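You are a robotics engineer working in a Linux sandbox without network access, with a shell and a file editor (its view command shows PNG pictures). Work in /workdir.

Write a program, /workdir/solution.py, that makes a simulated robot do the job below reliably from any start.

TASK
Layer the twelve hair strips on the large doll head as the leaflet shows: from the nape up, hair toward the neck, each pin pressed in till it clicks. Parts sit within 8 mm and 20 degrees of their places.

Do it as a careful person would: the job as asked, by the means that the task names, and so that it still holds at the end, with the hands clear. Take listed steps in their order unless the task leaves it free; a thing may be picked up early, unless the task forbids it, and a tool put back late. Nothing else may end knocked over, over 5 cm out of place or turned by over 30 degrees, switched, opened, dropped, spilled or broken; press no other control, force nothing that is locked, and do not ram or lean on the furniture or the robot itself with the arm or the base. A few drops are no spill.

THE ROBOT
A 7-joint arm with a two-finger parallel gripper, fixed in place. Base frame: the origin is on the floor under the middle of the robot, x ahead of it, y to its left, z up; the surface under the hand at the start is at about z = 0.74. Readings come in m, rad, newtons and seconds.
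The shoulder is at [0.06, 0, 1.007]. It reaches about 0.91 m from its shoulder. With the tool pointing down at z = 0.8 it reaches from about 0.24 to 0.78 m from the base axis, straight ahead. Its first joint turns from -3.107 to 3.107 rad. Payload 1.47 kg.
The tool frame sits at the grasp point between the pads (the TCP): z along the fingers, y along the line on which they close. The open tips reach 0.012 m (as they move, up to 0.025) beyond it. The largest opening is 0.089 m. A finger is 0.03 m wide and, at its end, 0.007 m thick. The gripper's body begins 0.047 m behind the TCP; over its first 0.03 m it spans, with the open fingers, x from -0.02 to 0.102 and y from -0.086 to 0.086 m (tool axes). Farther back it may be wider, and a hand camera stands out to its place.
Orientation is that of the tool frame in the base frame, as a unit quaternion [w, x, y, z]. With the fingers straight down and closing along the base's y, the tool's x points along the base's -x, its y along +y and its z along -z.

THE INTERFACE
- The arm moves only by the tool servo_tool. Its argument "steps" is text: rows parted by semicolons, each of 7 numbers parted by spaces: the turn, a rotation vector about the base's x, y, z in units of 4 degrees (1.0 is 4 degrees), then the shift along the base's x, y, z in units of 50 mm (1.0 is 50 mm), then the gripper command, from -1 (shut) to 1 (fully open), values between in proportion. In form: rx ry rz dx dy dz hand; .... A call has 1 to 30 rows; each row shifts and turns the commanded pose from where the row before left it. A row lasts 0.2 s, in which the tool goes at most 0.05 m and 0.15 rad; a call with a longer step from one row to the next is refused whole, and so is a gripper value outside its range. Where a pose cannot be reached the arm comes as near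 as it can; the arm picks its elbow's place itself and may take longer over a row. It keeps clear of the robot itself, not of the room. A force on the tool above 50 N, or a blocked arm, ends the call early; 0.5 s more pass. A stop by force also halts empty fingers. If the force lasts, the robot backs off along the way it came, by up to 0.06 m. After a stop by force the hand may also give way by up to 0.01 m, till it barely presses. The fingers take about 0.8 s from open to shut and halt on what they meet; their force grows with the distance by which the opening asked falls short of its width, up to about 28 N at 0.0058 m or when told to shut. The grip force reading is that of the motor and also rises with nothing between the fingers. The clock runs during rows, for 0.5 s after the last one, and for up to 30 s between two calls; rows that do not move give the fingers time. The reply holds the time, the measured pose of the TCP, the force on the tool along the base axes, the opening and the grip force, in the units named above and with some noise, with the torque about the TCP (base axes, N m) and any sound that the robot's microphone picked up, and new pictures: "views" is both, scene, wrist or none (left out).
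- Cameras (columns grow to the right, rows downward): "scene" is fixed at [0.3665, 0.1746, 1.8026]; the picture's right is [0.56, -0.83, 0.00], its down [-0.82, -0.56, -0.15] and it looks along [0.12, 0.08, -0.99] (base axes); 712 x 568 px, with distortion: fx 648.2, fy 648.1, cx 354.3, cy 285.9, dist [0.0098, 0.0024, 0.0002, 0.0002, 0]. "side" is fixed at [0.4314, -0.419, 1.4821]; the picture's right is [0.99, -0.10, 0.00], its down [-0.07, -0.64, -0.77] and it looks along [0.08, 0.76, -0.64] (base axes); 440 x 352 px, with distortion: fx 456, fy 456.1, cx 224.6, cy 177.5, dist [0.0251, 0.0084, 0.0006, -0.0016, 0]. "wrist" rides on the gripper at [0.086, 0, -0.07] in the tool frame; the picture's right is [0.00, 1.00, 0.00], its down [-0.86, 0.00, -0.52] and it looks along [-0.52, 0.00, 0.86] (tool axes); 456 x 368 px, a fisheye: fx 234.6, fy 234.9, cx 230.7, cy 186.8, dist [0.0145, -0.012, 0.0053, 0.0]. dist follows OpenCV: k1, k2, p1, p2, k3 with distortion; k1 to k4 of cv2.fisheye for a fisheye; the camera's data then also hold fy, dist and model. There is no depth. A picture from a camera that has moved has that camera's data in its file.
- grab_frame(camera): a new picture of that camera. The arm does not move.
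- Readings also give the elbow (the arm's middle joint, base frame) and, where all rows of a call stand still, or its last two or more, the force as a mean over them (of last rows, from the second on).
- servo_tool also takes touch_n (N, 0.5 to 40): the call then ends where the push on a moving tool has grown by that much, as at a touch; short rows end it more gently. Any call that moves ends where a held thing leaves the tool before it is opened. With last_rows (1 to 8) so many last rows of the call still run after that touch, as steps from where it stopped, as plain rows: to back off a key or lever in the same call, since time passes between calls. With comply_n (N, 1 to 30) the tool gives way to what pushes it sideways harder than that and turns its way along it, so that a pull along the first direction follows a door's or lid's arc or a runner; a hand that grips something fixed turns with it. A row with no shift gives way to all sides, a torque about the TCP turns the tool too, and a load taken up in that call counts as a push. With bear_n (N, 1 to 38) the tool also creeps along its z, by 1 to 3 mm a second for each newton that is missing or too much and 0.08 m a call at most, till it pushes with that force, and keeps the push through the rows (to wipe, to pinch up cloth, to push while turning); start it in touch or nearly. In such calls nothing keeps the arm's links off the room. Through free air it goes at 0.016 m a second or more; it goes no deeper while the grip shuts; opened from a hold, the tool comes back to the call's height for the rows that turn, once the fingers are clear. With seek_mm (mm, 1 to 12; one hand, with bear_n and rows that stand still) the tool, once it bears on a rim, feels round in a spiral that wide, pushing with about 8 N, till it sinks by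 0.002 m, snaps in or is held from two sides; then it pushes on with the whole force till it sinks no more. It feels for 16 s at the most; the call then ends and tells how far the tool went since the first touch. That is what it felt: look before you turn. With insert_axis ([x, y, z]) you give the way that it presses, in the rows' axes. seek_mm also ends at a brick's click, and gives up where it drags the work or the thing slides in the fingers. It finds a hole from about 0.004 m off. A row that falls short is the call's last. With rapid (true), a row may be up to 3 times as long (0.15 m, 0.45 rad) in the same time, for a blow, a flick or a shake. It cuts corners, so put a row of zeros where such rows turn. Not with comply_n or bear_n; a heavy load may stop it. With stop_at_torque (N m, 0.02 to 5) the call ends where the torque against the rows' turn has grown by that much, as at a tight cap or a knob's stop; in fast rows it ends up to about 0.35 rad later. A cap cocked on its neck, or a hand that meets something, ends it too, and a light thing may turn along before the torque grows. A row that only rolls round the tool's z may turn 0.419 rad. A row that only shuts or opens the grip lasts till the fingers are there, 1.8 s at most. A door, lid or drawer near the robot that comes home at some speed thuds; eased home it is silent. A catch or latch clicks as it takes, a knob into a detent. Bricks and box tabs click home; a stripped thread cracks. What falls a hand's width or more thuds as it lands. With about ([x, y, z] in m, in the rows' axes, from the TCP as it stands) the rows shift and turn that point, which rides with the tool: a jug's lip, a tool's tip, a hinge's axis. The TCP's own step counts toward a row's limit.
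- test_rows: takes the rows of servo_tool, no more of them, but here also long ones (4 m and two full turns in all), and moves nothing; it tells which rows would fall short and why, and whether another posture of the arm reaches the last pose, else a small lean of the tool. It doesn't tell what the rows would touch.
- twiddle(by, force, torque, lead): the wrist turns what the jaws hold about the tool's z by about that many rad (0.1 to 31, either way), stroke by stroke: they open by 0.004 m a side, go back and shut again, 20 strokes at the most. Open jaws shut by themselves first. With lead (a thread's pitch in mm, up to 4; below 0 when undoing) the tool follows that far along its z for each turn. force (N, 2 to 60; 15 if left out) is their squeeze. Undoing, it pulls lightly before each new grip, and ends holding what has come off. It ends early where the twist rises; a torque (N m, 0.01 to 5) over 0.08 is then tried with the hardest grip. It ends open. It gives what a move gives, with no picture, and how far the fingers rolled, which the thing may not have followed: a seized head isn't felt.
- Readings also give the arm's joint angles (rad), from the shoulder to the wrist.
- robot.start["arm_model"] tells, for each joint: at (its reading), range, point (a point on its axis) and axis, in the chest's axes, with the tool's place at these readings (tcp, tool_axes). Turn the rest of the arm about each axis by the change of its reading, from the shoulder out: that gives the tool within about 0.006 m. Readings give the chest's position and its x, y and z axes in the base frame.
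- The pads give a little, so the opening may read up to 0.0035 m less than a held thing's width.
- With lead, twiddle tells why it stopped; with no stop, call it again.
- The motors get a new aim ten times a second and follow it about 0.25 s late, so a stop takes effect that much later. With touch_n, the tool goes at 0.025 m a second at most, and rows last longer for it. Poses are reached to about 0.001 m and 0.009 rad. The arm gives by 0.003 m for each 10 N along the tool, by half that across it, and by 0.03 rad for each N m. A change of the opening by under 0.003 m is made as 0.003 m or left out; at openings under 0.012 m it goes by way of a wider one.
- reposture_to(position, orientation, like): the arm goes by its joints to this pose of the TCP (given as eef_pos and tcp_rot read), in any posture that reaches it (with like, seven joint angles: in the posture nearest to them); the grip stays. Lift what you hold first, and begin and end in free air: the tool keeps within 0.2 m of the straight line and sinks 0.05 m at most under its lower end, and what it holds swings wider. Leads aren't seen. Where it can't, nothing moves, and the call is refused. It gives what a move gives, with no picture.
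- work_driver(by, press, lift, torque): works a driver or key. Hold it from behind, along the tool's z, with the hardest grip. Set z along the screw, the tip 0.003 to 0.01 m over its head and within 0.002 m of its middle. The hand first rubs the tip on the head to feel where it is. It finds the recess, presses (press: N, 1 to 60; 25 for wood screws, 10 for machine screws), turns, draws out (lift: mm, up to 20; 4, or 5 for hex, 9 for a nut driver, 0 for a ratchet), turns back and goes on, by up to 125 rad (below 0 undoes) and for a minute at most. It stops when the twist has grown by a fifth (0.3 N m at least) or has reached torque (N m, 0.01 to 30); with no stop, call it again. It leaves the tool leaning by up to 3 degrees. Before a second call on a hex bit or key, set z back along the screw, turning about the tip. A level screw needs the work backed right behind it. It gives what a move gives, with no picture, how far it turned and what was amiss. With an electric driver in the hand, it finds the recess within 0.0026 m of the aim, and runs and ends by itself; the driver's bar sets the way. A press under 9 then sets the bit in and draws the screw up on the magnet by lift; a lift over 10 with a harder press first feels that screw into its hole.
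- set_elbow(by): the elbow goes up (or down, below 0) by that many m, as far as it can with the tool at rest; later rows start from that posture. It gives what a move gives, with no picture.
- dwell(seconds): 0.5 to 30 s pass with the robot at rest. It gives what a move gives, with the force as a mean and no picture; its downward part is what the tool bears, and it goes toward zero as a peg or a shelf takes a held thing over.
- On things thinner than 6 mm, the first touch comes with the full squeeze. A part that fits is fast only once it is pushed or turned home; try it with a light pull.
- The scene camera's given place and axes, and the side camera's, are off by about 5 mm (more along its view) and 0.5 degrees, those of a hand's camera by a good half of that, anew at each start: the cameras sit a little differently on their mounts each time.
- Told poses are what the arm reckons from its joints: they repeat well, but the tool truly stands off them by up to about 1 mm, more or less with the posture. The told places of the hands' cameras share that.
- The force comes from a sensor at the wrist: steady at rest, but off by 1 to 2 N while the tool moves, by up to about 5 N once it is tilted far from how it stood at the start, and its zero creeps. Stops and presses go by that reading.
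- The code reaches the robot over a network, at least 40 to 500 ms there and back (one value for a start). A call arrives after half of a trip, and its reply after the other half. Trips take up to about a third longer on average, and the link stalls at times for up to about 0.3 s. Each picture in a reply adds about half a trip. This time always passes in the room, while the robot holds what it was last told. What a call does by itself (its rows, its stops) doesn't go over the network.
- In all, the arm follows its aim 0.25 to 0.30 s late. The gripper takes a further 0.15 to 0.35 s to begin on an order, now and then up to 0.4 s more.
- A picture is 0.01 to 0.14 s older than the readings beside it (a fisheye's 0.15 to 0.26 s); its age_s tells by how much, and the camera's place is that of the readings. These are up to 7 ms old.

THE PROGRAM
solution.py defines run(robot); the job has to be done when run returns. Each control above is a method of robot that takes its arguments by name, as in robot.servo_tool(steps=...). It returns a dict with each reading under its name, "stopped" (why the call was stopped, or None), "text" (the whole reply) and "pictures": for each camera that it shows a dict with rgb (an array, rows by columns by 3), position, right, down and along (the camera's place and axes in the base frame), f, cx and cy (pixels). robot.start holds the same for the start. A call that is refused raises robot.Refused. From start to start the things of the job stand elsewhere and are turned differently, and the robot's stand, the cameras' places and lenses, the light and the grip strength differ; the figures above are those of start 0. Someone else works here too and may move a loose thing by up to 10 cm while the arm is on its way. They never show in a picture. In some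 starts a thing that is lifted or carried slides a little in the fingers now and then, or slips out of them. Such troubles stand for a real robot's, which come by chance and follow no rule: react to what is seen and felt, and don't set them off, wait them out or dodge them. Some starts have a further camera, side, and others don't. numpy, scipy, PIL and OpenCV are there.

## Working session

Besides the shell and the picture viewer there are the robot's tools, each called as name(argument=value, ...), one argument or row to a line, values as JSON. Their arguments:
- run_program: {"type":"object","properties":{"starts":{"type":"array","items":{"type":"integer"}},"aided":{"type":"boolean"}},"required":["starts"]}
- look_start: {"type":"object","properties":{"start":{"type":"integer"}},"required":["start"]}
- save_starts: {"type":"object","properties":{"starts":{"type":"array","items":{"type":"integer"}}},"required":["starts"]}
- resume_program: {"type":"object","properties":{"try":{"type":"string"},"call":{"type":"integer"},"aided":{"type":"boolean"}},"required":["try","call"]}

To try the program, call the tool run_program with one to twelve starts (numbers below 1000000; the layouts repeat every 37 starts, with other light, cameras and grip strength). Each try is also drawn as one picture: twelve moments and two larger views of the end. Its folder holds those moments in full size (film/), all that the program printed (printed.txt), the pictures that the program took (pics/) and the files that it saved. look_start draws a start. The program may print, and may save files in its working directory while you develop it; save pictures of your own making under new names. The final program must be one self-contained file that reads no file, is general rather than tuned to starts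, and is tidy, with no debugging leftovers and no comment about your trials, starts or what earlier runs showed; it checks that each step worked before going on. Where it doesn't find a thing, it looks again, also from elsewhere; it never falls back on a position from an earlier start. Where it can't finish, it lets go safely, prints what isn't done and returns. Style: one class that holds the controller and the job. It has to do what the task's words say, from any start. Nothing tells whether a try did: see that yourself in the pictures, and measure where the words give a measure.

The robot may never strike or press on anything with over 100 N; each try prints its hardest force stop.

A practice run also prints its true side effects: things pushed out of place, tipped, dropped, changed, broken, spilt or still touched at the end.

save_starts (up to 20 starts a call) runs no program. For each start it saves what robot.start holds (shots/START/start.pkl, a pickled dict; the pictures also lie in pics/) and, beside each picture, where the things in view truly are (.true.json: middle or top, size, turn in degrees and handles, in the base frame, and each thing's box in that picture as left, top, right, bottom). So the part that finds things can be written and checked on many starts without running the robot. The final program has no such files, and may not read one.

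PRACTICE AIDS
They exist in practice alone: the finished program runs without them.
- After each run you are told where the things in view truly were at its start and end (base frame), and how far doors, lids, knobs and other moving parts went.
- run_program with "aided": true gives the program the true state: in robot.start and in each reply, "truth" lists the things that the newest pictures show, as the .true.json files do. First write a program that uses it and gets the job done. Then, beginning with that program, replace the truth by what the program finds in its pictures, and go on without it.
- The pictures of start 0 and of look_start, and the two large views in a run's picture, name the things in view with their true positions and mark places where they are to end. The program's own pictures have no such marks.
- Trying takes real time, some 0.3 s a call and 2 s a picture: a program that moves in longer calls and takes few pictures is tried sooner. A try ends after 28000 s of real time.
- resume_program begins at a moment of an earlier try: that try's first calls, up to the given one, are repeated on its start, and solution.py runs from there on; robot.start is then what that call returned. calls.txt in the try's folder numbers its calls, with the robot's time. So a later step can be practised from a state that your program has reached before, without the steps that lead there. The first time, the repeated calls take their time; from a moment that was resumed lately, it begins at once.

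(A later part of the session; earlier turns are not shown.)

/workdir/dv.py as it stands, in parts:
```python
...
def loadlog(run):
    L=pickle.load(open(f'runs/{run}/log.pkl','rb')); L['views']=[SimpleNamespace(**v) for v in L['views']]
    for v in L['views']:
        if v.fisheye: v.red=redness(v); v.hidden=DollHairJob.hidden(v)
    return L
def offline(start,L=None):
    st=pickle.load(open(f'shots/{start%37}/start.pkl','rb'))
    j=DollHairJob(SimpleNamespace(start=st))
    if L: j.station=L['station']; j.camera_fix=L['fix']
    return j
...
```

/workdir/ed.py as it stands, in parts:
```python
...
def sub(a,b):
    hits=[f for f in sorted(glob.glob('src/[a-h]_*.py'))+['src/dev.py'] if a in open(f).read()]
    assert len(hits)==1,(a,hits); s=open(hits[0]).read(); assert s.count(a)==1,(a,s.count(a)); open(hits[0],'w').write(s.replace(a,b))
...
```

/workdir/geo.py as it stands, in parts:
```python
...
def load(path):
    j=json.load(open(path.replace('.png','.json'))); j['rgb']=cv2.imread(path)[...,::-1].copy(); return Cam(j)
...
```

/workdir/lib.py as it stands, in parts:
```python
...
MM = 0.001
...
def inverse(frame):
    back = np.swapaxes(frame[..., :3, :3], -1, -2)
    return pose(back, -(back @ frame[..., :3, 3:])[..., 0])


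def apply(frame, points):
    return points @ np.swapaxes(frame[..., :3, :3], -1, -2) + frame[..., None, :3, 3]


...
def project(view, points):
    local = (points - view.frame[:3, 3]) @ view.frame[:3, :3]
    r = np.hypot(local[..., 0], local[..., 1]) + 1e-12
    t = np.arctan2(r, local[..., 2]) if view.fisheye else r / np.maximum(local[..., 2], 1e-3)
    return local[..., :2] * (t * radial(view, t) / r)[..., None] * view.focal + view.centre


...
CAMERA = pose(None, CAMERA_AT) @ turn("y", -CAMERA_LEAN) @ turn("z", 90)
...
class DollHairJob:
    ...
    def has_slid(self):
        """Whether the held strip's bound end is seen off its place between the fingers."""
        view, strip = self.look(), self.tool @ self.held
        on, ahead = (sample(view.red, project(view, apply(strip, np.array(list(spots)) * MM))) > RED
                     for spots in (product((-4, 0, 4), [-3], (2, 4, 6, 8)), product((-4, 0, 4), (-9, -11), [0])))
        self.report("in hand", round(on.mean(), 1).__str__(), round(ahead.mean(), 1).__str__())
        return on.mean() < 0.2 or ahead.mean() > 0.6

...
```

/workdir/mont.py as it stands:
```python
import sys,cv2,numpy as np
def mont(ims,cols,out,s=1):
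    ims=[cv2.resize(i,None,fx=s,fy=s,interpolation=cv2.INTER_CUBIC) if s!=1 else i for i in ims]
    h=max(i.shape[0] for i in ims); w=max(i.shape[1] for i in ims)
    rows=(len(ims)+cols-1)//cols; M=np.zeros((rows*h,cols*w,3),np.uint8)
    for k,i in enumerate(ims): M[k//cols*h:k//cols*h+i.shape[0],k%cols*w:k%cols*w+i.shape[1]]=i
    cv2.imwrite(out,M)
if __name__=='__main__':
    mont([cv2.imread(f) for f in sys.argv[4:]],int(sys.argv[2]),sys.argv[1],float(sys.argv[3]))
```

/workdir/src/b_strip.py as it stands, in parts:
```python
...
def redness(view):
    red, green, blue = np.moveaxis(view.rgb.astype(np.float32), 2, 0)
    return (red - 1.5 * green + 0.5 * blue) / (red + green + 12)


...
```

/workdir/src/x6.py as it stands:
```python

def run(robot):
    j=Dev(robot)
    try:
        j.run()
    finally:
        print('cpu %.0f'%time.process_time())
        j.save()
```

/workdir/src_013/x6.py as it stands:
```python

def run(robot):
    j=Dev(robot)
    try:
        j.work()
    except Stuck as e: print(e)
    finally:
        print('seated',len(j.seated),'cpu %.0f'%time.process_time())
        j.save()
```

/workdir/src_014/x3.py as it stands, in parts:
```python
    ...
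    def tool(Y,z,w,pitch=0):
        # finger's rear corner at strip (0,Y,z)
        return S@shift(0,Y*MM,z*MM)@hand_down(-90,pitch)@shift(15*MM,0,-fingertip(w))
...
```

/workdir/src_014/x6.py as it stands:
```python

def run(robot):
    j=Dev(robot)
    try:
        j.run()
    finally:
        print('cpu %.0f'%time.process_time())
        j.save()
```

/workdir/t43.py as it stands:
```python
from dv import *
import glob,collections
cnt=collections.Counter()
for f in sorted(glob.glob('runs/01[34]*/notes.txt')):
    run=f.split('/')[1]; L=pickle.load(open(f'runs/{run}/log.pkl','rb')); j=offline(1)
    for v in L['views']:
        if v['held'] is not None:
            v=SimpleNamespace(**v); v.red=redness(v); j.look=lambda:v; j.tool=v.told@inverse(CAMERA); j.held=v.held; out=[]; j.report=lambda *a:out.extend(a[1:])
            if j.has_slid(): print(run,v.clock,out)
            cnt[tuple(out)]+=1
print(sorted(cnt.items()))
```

```bash
cd /workdir; cat dv.py; cat > t44.py <<'EOF'
from dv import *
import glob,collections
tiles=[]
rows=[]
for f in sorted(glob.glob('runs/01[34]*/notes.txt')):
    run=f.split('/')[1]; L=pickle.load(open(f'runs/{run}/log.pkl','rb')); j=offline(1)
    for v in L['views']:
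        if v['held'] is not None:
            v=SimpleNamespace(**v); v.red=redness(v); j.look=lambda:v; j.tool=v.told@inverse(CAMERA); j.held=v.held; out=[]; j.report=lambda *a:out.extend(a[1:])
            r=j.has_slid(); g=inverse(v.held); lean=np.degrees(np.arctan2(-g[1,2],-g[2,2]))
            rows.append((round(lean),out[0],out[1]))
            if r or float(out[0])<0.6 or float(out[1])>0.1:
                print(run,v.clock,out,lean)
                strip=j.tool@j.held
                c=project(v,strip[:3,3]); x0,y0=int(c[0])-50,int(c[1])-50
                im=np.pad(v.rgb,((60,60),(60,60),(0,0)))[y0+60:y0+160,x0+60:x0+160]; im=cv2.resize(im,None,fx=3,fy=3,interpolation=cv2.INTER_CUBIC)
                for spots,col in ((product((-4, 0, 4), [-3], (2, 4, 6, 8)),(0,255,0)),(product((-4, 0, 4), (-9, -11), [0]),(0,0,255))):
                    for p in project(v,apply(strip,np.array(list(spots))*MM)): cv2.circle(im,(int((p[0]-x0+.5)*3),int((p[1]-y0+.5)*3)),1,col,-1)
                cv2.putText(im,'%s %.0f %s l%.0f'%(run[:3]+run[-3:],v.clock,out,lean),(2,12),0,0.4,(255,255,0))
                tiles.append(im)
print(sorted(collections.Counter(rows).items()))
tiles=tiles[:20]
while len(tiles)%4: tiles.append(tiles[0]*0)
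cv2.imwrite('v/a.png',np.vstack([np.hstack(tiles[i:i+4]) for i in range(0,len(tiles),4)])[...,::-1])
EOF
OMP_NUM_THREADS=1 python t44.py
```

```text
import pickle, sys, cv2, numpy as np, json
from lib import *
from mont import mont
np.set_printoptions(precision=4, suppress=True, linewidth=170)
def loadlog(run):
    L=pickle.load(open(f'runs/{run}/log.pkl','rb')); L['views']=[SimpleNamespace(**v) for v in L['views']]
    for v in L['views']:
        if v.fisheye: v.red=redness(v); v.hidden=DollHairJob.hidden(v)
    return L
def offline(start,L=None):
    st=pickle.load(open(f'shots/{start%37}/start.pkl','rb'))
    j=DollHairJob(SimpleNamespace(start=st))
    if L: j.station=L['station']; j.camera_fix=L['fix']
    return j
def bgr(v,g=1.0): return np.ascontiguousarray((255*(v.rgb[...,::-1]/255.)**g).astype(np.uint8))
def dots(im,px,col=(0,255,0),s=1,r=2):
    for p in np.reshape(px,(-1,2)):
        if np.abs(p).max()<1e4: cv2.circle(im,tuple(np.round(((p+0.5)*s-0.5)*16).astype(int).tolist()),int(r*16),col,1,cv2.LINE_AA,4)
def zoom(v,c,half=0.036,n=300,g=0.7):
    a=unit(np.asarray(c)-v.frame[:3,3]); r=unit(np.cross(a,[0,0,1])); d=np.cross(a,r)
    t=np.linspace(-half,half,n); P=np.asarray(c)+t[None,:,None]*r+t[:,None,None]*d
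    uv=project(v,P).astype(np.float32)
    im=cv2.remap(bgr(v,g),uv[...,0],uv[...,1],cv2.INTER_CUBIC)
    def pr(Q):
        q=np.asarray(Q)-v.frame[:3,3]; q=q*(np.linalg.norm(np.asarray(c)-v.frame[:3,3])/(q@a))[...,None]
        return np.stack([q@r,q@d],-1)/half*(n-1)/2+(n-1)/2
    return im,pr
def label(im,t): cv2.putText(im,t,(3,14),0,0.45,(255,0,0),1,cv2.LINE_AA); return im

def overlay(v,frame,balls=None,half=0.034,n=220,g=0.7,centre=None):
    balls=FINE_BALLS if balls is None else balls
    c=apply(frame,STRIP_MIDDLE)[0] if centre is None else centre
    im,pr=zoom(v,c,half,n,g); P=apply(frame,balls[:,:3]); m=np.zeros((n,n),np.uint8); L=np.linalg.norm(c-v.frame[:3,3])
    for p,q,r in zip(pr(P),P,balls[:,3]): cv2.circle(m,tuple(np.round(p*16).astype(int).tolist()),int(16*r*L/np.linalg.norm(q-v.frame[:3,3])/half*(n-1)/2),1,-1,8,4)
    cv2.drawContours(im,cv2.findContours(m,cv2.RETR_EXTERNAL,cv2.CHAIN_APPROX_NONE)[0],-1,(0,255,0),1)
    a,b=pr(apply(frame,np.array([[0,0,0],[0,0,-10.3]])*MM)); dots(im,[a,b],(255,0,0),r=1.5)
    return im
def describe(frame):
    c=apply(frame,STRIP_MIDDLE)[0]
    return '[%.1f %.1f %.1f] yaw %.1f tilt %.1f'%(*(c*1e3),np.degrees(np.arctan2(frame[1,0],frame[0,0]))+180,np.degrees(np.arccos(frame[2,2])))
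def truth(start):
    T=[]
    import glob
    for f in glob.glob(f'shots/{start%37}/pics/*.true.json'):
        for t in json.load(open(f))['things']:
            if 'strip' in t['name'] and not any(np.allclose(t['centre'],u['centre']) for u in T): T.append(t)
    return T
def versus(frame,T):
    c=apply(frame,np.array([[0,19.5,0.5]])*MM)[0]; t=min(T,key=lambda t:np.linalg.norm(c-t['centre']))
    yaw=np.degrees(np.arctan2(frame[1,0],frame[0,0]))+180
    return (c-t['centre'])*1e3,(yaw-t['yaw']+180)%360-180,np.degrees(np.arccos(frame[2,2]))-t['tilt'],t['tilt']
013_start11 1762.0 ['0.0', '0.0'] 49.00000000000001
013_start24 1764.2 ['0.4', '0.0'] 28.0
014_start48 1666.6 ['0.0', '0.0'] 49.00000000000001
014_start53 105.4 ['0.3', '1.0'] 1.5580224440669701e-30
014_start55 1714.5 ['0.0', '0.0'] 42.0
[((-14, '1.0', '0.0'), 5), ((-7, '0.8', '0.0'), 1), ((-7, '0.9', '0.0'), 1), ((-7, '1.0', '0.0'), 29), ((0, '0.3', '1.0'), 1), ((0, '0.8', '0.0'), 16), ((0, '0.9', '0.0'), 8), ((0, '1.0', '0.0'), 98), ((7, '0.8', '0.0'), 2), ((7, '0.9', '0.0'), 4), ((7, '1.0', '0.0'), 15), ((14, '0.8', '0.0'), 7), ((14, '0.9', '0.0'), 2), ((14, '1.0', '0.0'), 12), ((21, '1.0', '0.0'), 6), ((28, '0.4', '0.0'), 1), ((28, '1.0', '0.0'), 1), ((42, '0.0', '0.0'), 1), ((49, '0.0', '0.0'), 2)]
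```

```bash
cd /workdir; (OMP_NUM_THREADS=1 nohup python t16.py $(seq 0 2 36) > p_even.txt 2>&1 &) ; (OMP_NUM_THREADS=1 nohup python t16.py $(seq 1 2 35) > p_odd.txt 2>&1 &); sleep 1; echo ok
```

```text
ok
```

View /workdir/v/a.png

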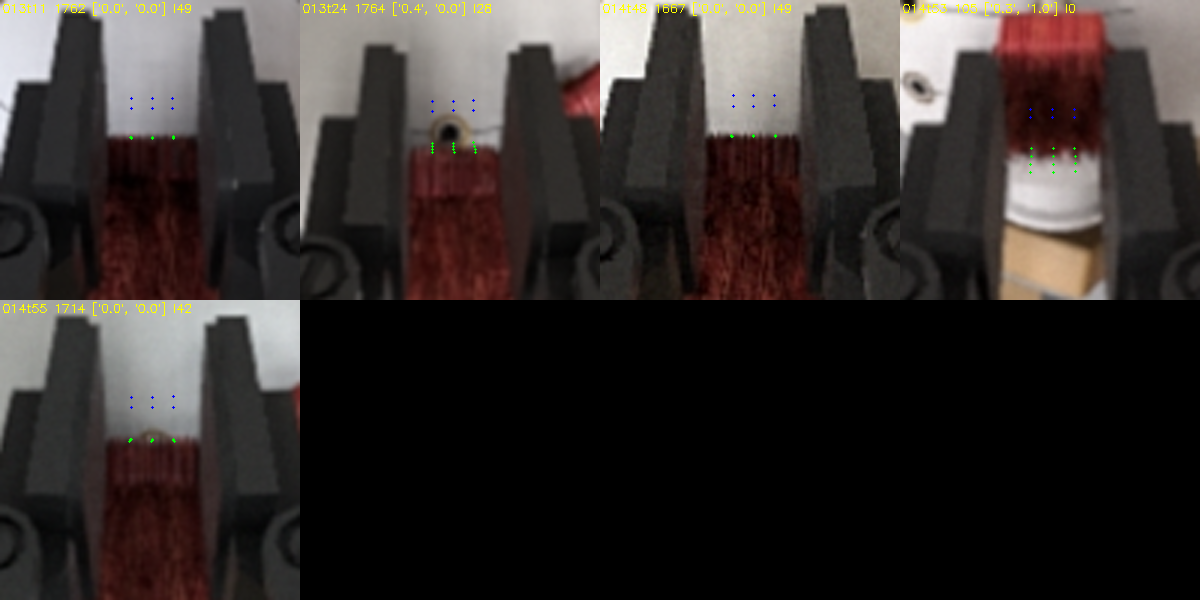

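```bash
cd /workdir; python - <<'EOF'
from ed import *
sub("product((-4, 0, 4), [-3], (2, 4, 6, 8))","product((-4, 0, 4), (0, 2), (4, 7))")
EOF
./mk.sh src/dev.py src/x6.py; OMP_NUM_THREADS=1 python t43.py; cat p_even.txt p_odd.txt
```

```text
014_start53 105.4 ['0.0', '1.0']
014_start55 211.3 ['0.1', '0.0']
[(('0.0', '1.0'), 1), (('0.1', '0.0'), 1), (('0.5', '0.0'), 1), (('0.8', '0.0'), 3), (('0.9', '0.0'), 6), (('1.0', '0.0'), 200)]
```

```bash
cd /workdir; sed -i 's/product((-4, 0, 4), \[-3\], (2, 4, 6, 8))/product((-4, 0, 4), (0, 2), (4, 7))/; s/float(out\[0\])<0.6/float(out[0])<0.85/' t44.py; OMP_NUM_THREADS=1 python t44.py | head -8
```

```text
013_start20 1785.8 ['0.8', '0.0'] 21.0
013_start20 2716.9 ['0.8', '0.0'] -7.0
013_start24 476.2 ['0.5', '0.0'] 1.5580224440669701e-30
014_start48 734.9 ['0.8', '0.0'] 1.5580224440669701e-30
014_start53 105.4 ['0.0', '1.0'] 1.5580224440669701e-30
014_start55 211.3 ['0.1', '0.0'] 7.0
[((-14, '1.0', '0.0'), 5), ((-7, '0.8', '0.0'), 1), ((-7, '0.9', '0.0'), 1), ((-7, '1.0', '0.0'), 29), ((0, '0.0', '1.0'), 1), ((0, '0.5', '0.0'), 1), ((0, '0.8', '0.0'), 1), ((0, '0.9', '0.0'), 4), ((0, '1.0', '0.0'), 116), ((7, '0.1', '0.0'), 1), ((7, '0.9', '0.0'), 1), ((7, '1.0', '0.0'), 19), ((14, '1.0', '0.0'), 21), ((21, '0.8', '0.0'), 1), ((21, '1.0', '0.0'), 5), ((28, '1.0', '0.0'), 2), ((42, '1.0', '0.0'), 1), ((49, '1.0', '0.0'), 2)]
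```

View /workdir/v/a.png

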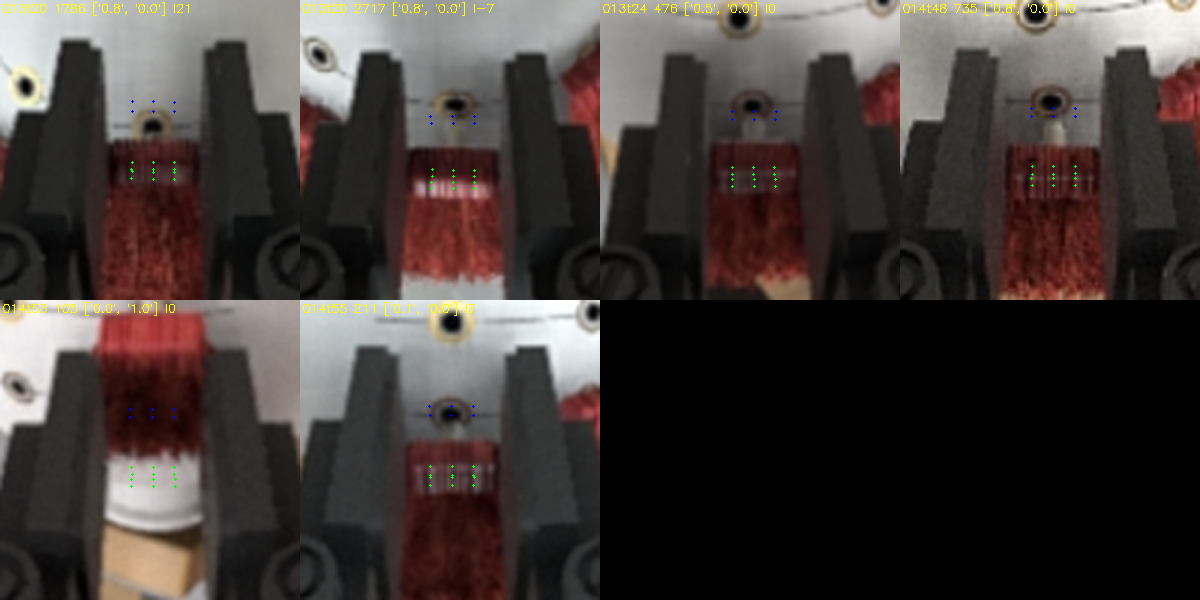

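```bash
cd /workdir; python - <<'EOF'
from ed import *
sub("product((-4, 0, 4), (0, 2), (4, 7))","product((-4, 0, 4), (2, 8, 12), [7])")
sub("on.mean() < 0.2 or","on.mean() < 0.3 or")
EOF
./mk.sh src/dev.py src/x6.py; OMP_NUM_THREADS=1 python t43.py; sleep 240; cat p_even.txt p_odd.txt
```

```text
014_start53 105.4 ['0.0', '1.0']
[(('0.0', '1.0'), 1), (('0.7', '0.0'), 1), (('0.8', '0.0'), 2), (('0.9', '0.0'), 3), (('1.0', '0.0'), 205)]
L0 0:-0 1:-7 2:7 3:21 4:21 [18>9 hair0 c2.3 6.3s+3.6s] 5:-0 [18>9 end0 c0.2 4.3s+2.7s] 6:0 [18>9 end0 c1.5 2.3s+1.7s] 7:0 [34>11 length0 c4.3 3.5s+4.3s] 8:0 [23>9 end0 c2.1 3.3s+2.8s] 9:14 [47>11 length7 c3.6 1.4s+1.6s] 10:-0 push18(165,-198>53,-220 5s) 11:0
L2 0:0 1:-7 2:-7 3:0 4:0 5:-0 6:-0 7:21 [18>9 hair0 c2.3 1.3s+2.1s] 8:0 [41>11 length0 c3.3 1.3s+2.6s] 9:14 [18>9 end0 c0.1 1.1s+1.8s] 10:0 [18>9 hair0 c2.5 0.7s+0.8s] 11:0
L4 0:-0 1:-7 2:0 3:0 4:-0 5:7 6:-0 [18>9 end7 c2.4 1.3s+1.1s] 7:0 [18>9 hair0 c6.5 8.8s+1.7s] 8:-0 [48>11 length0 c3.2 1.4s+1.2s] 9:-0 push53(20,-185>-22,-219 10s) [53>11 length0 c2.9 1.7s+1.5s] 10:-0 push18(-45,-82>-110,-78 6s) [18>9 end0 c2.0 1.1s+0.6s] 11:0
L6 0:-0 1:-7 2:-7 3:-14 [18>9 end7 c1.6 2.0s+1.6s] 4:-0 [18>9 end0 c0.2 1.3s+1.2s] 5:0 [18>9 end0 c0.1 1.2s+1.0s] 6:0 [18>9 end7 c3.7 3.0s+1.3s] 7:0 [65>11 length7 c4.7 1.2s+1.3s] 8:-0 push18(55,85>105,64 7s) [18>9 end0 c2.1 1.1s+0.7s] [18>9 end0 c0.1 1.8s+1.3s] 9:21 [18>9 hair0 c2.5 1.1s+1.3s] 10:7 [45>10 length0 c3.0 1.1s+2.5s] 11:7
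L8 0:-0 1:-7 2:-7 3:0 4:7 5:14 6:-7 7:21 8:28 [18>9 hair0 c3.7 1.3s+1.9s] 9:0 [171>70 pin0 c6.7 1.5s+2.5s] 10:0 [2>5 end7 c3.1 1.8s+1.3s] 11:0
L10 0:0 1:-7 2:-7 3:0 4:0 5:-0 6:14 [18>9 hair0 c2.7 1.8s+2.1s] 7:0 [47>9 length0 c4.9 1.0s+1.1s] 8:-0 [18>9 hair0 c2.5 1.0s+1.2s] 9:14 [47>9 length0 c4.0 0.9s+1.0s] 10:0 push18(-31,92>-110,79 4s) [18>9 hair0 c2.8 1.5s+1.4s] 11:0
L1 0:0 1:-7 2:-0 3:-7 4:-7 5:7 push18(75,-71>134,-57 16s) 6:0 [18>9 end14 c7.5 15.7s+2.9s] 7:-0 [47>13 length0 c5.4 1.7s+2.9s] 8:-0 push18(-78,-196>-33,-220 9s) [18>9 end0 c0.1 1.6s+1.6s] 9:7 [60>12 length0 c4.2 1.5s+1.0s] 10:-0 [18>9 end14 c2.6 2.1s+2.2s] 11:7
L3 0:7 1:-7 2:7 [18>13 end0 c0.9 2.7s+1.2s] 3:0 [18>9 end0 c0.7 1.8s+1.1s] 4:-0 [18>9 hair0 c2.5 2.1s+1.1s] 5:0 [18>9 hair0 c3.2 1.6s+0.8s] 6:0 push51(-114,189>-95,212 13s) [51>11 length0 c2.9 2.4s+3.2s] 7:0 [24>11 length0 c3.6 1.7s+2.2s] 8:0 [47>12 length7 c5.8 1.3s+2.0s] [18>9 end0 c0.2 1.7s+0.9s] 9:21 [18>9 end14 c3.1 2.1s+0.8s] 10:14 push18(-29,90>82,80 6s) [18>9 end14 c5.0 0.9s+0.8s] 11:14
L5 0:-0 1:0 2:-7 3:-0 4:0 5:0 6:-7 7:7 [18>9 end7 c1.5 2.5s+2.5s] 8:0 [18>9 hair0 c2.3 1.7s+2.1s] 9:0 [18>9 end28 c6.1 8.8s+1.6s] 10:0 [36>11 length0 c2.9 0.8s+0.8s] 11:0
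L7 0:-0 1:-7 2:-7 3:0 4:-7 5:7 push47(-47,198>-123,201 10s) [18>9 hair0 c2.3 2.9s+1.5s] 6:-0 [47>11 length0 c2.9 1.4s+1.0s] 7:-0 [18>9 hair14 c8.4 10.5s+1.0s] 8:-0 [18>9 end7 c2.2 1.6s+2.1s] 9:7 [2>9 hair7 c4.6 1.0s+2.0s] 10:0 [2>5 end0 c3.1 1.2s+1.3s] 11:0
L9 0:0 1:-7 2:-7 3:-0 4:0 5:-7 6:21 [18>9 hair0 c3.7 1.6s+2.0s] 7:0 [47>10 length0 c2.8 1.6s+1.3s] 8:-0 push18(39,85>135,52 6s) [18>9 end0 c0.1 1.3s+1.6s] 9:14 [2>9 hair0 c4.6 1.4s+2.0s] 10:0 [18>9 hair0 c4.7 1.5s+1.2s] 11:-0
```

```bash
cd /workdir; sleep 500; cat p_even.txt p_odd.txt | awk '{n=gsub(/push/,"push"); c=gsub(/\[/,"["); print $1, "push",n,"carry",c, $NF}' | sort -V | tr '\n' ';'; pgrep -f t16.py
```

```text
L0 push 1 carry 6 11:0;L1 push 2 carry 5 11:7;L2 push 0 carry 4 11:0;L3 push 2 carry 10 11:14;L4 push 2 carry 5 11:0;L5 push 0 carry 4 11:0;L6 push 1 carry 9 11:7;L7 push 1 carry 6 11:0;L8 push 0 carry 3 11:0;L9 push 1 carry 5 11:-0;L10 push 1 carry 5 11:0;L11 push 4 carry 7 11:0;L12 push 0 carry 7 11:0;L13 push 2 carry 4 11:14;L14 push 1 carry 4 11:0;L15 push 3 carry 6 11:0;L16 push 4 carry 5 11:7;L17 push 3 carry 7 11:-0;L18 push 4 carry 9 11:42;L19 push 1 carry 10 11:28;L20 push 3 carry 4 11:0;L21 push 3 carry 8 11:7;L22 push 2 carry 2 11:7;L23 push 2 carry 5 11:-0;L24 push 2 carry 8 11:28;L25 push 1 carry 5 11:7;L26 push 2 carry 4 11:14;L27 push 2 carry 6 11:0;L28 push 2 carry 4 11:-0;L29 push 1 carry 5 11:0;L30 push 2 carry 4 11:7;L31 push 3 carry 8 11:21;L32 push 3 carry 8 11:21;L34 push 2 carry 7 11:0;5584
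5587
```

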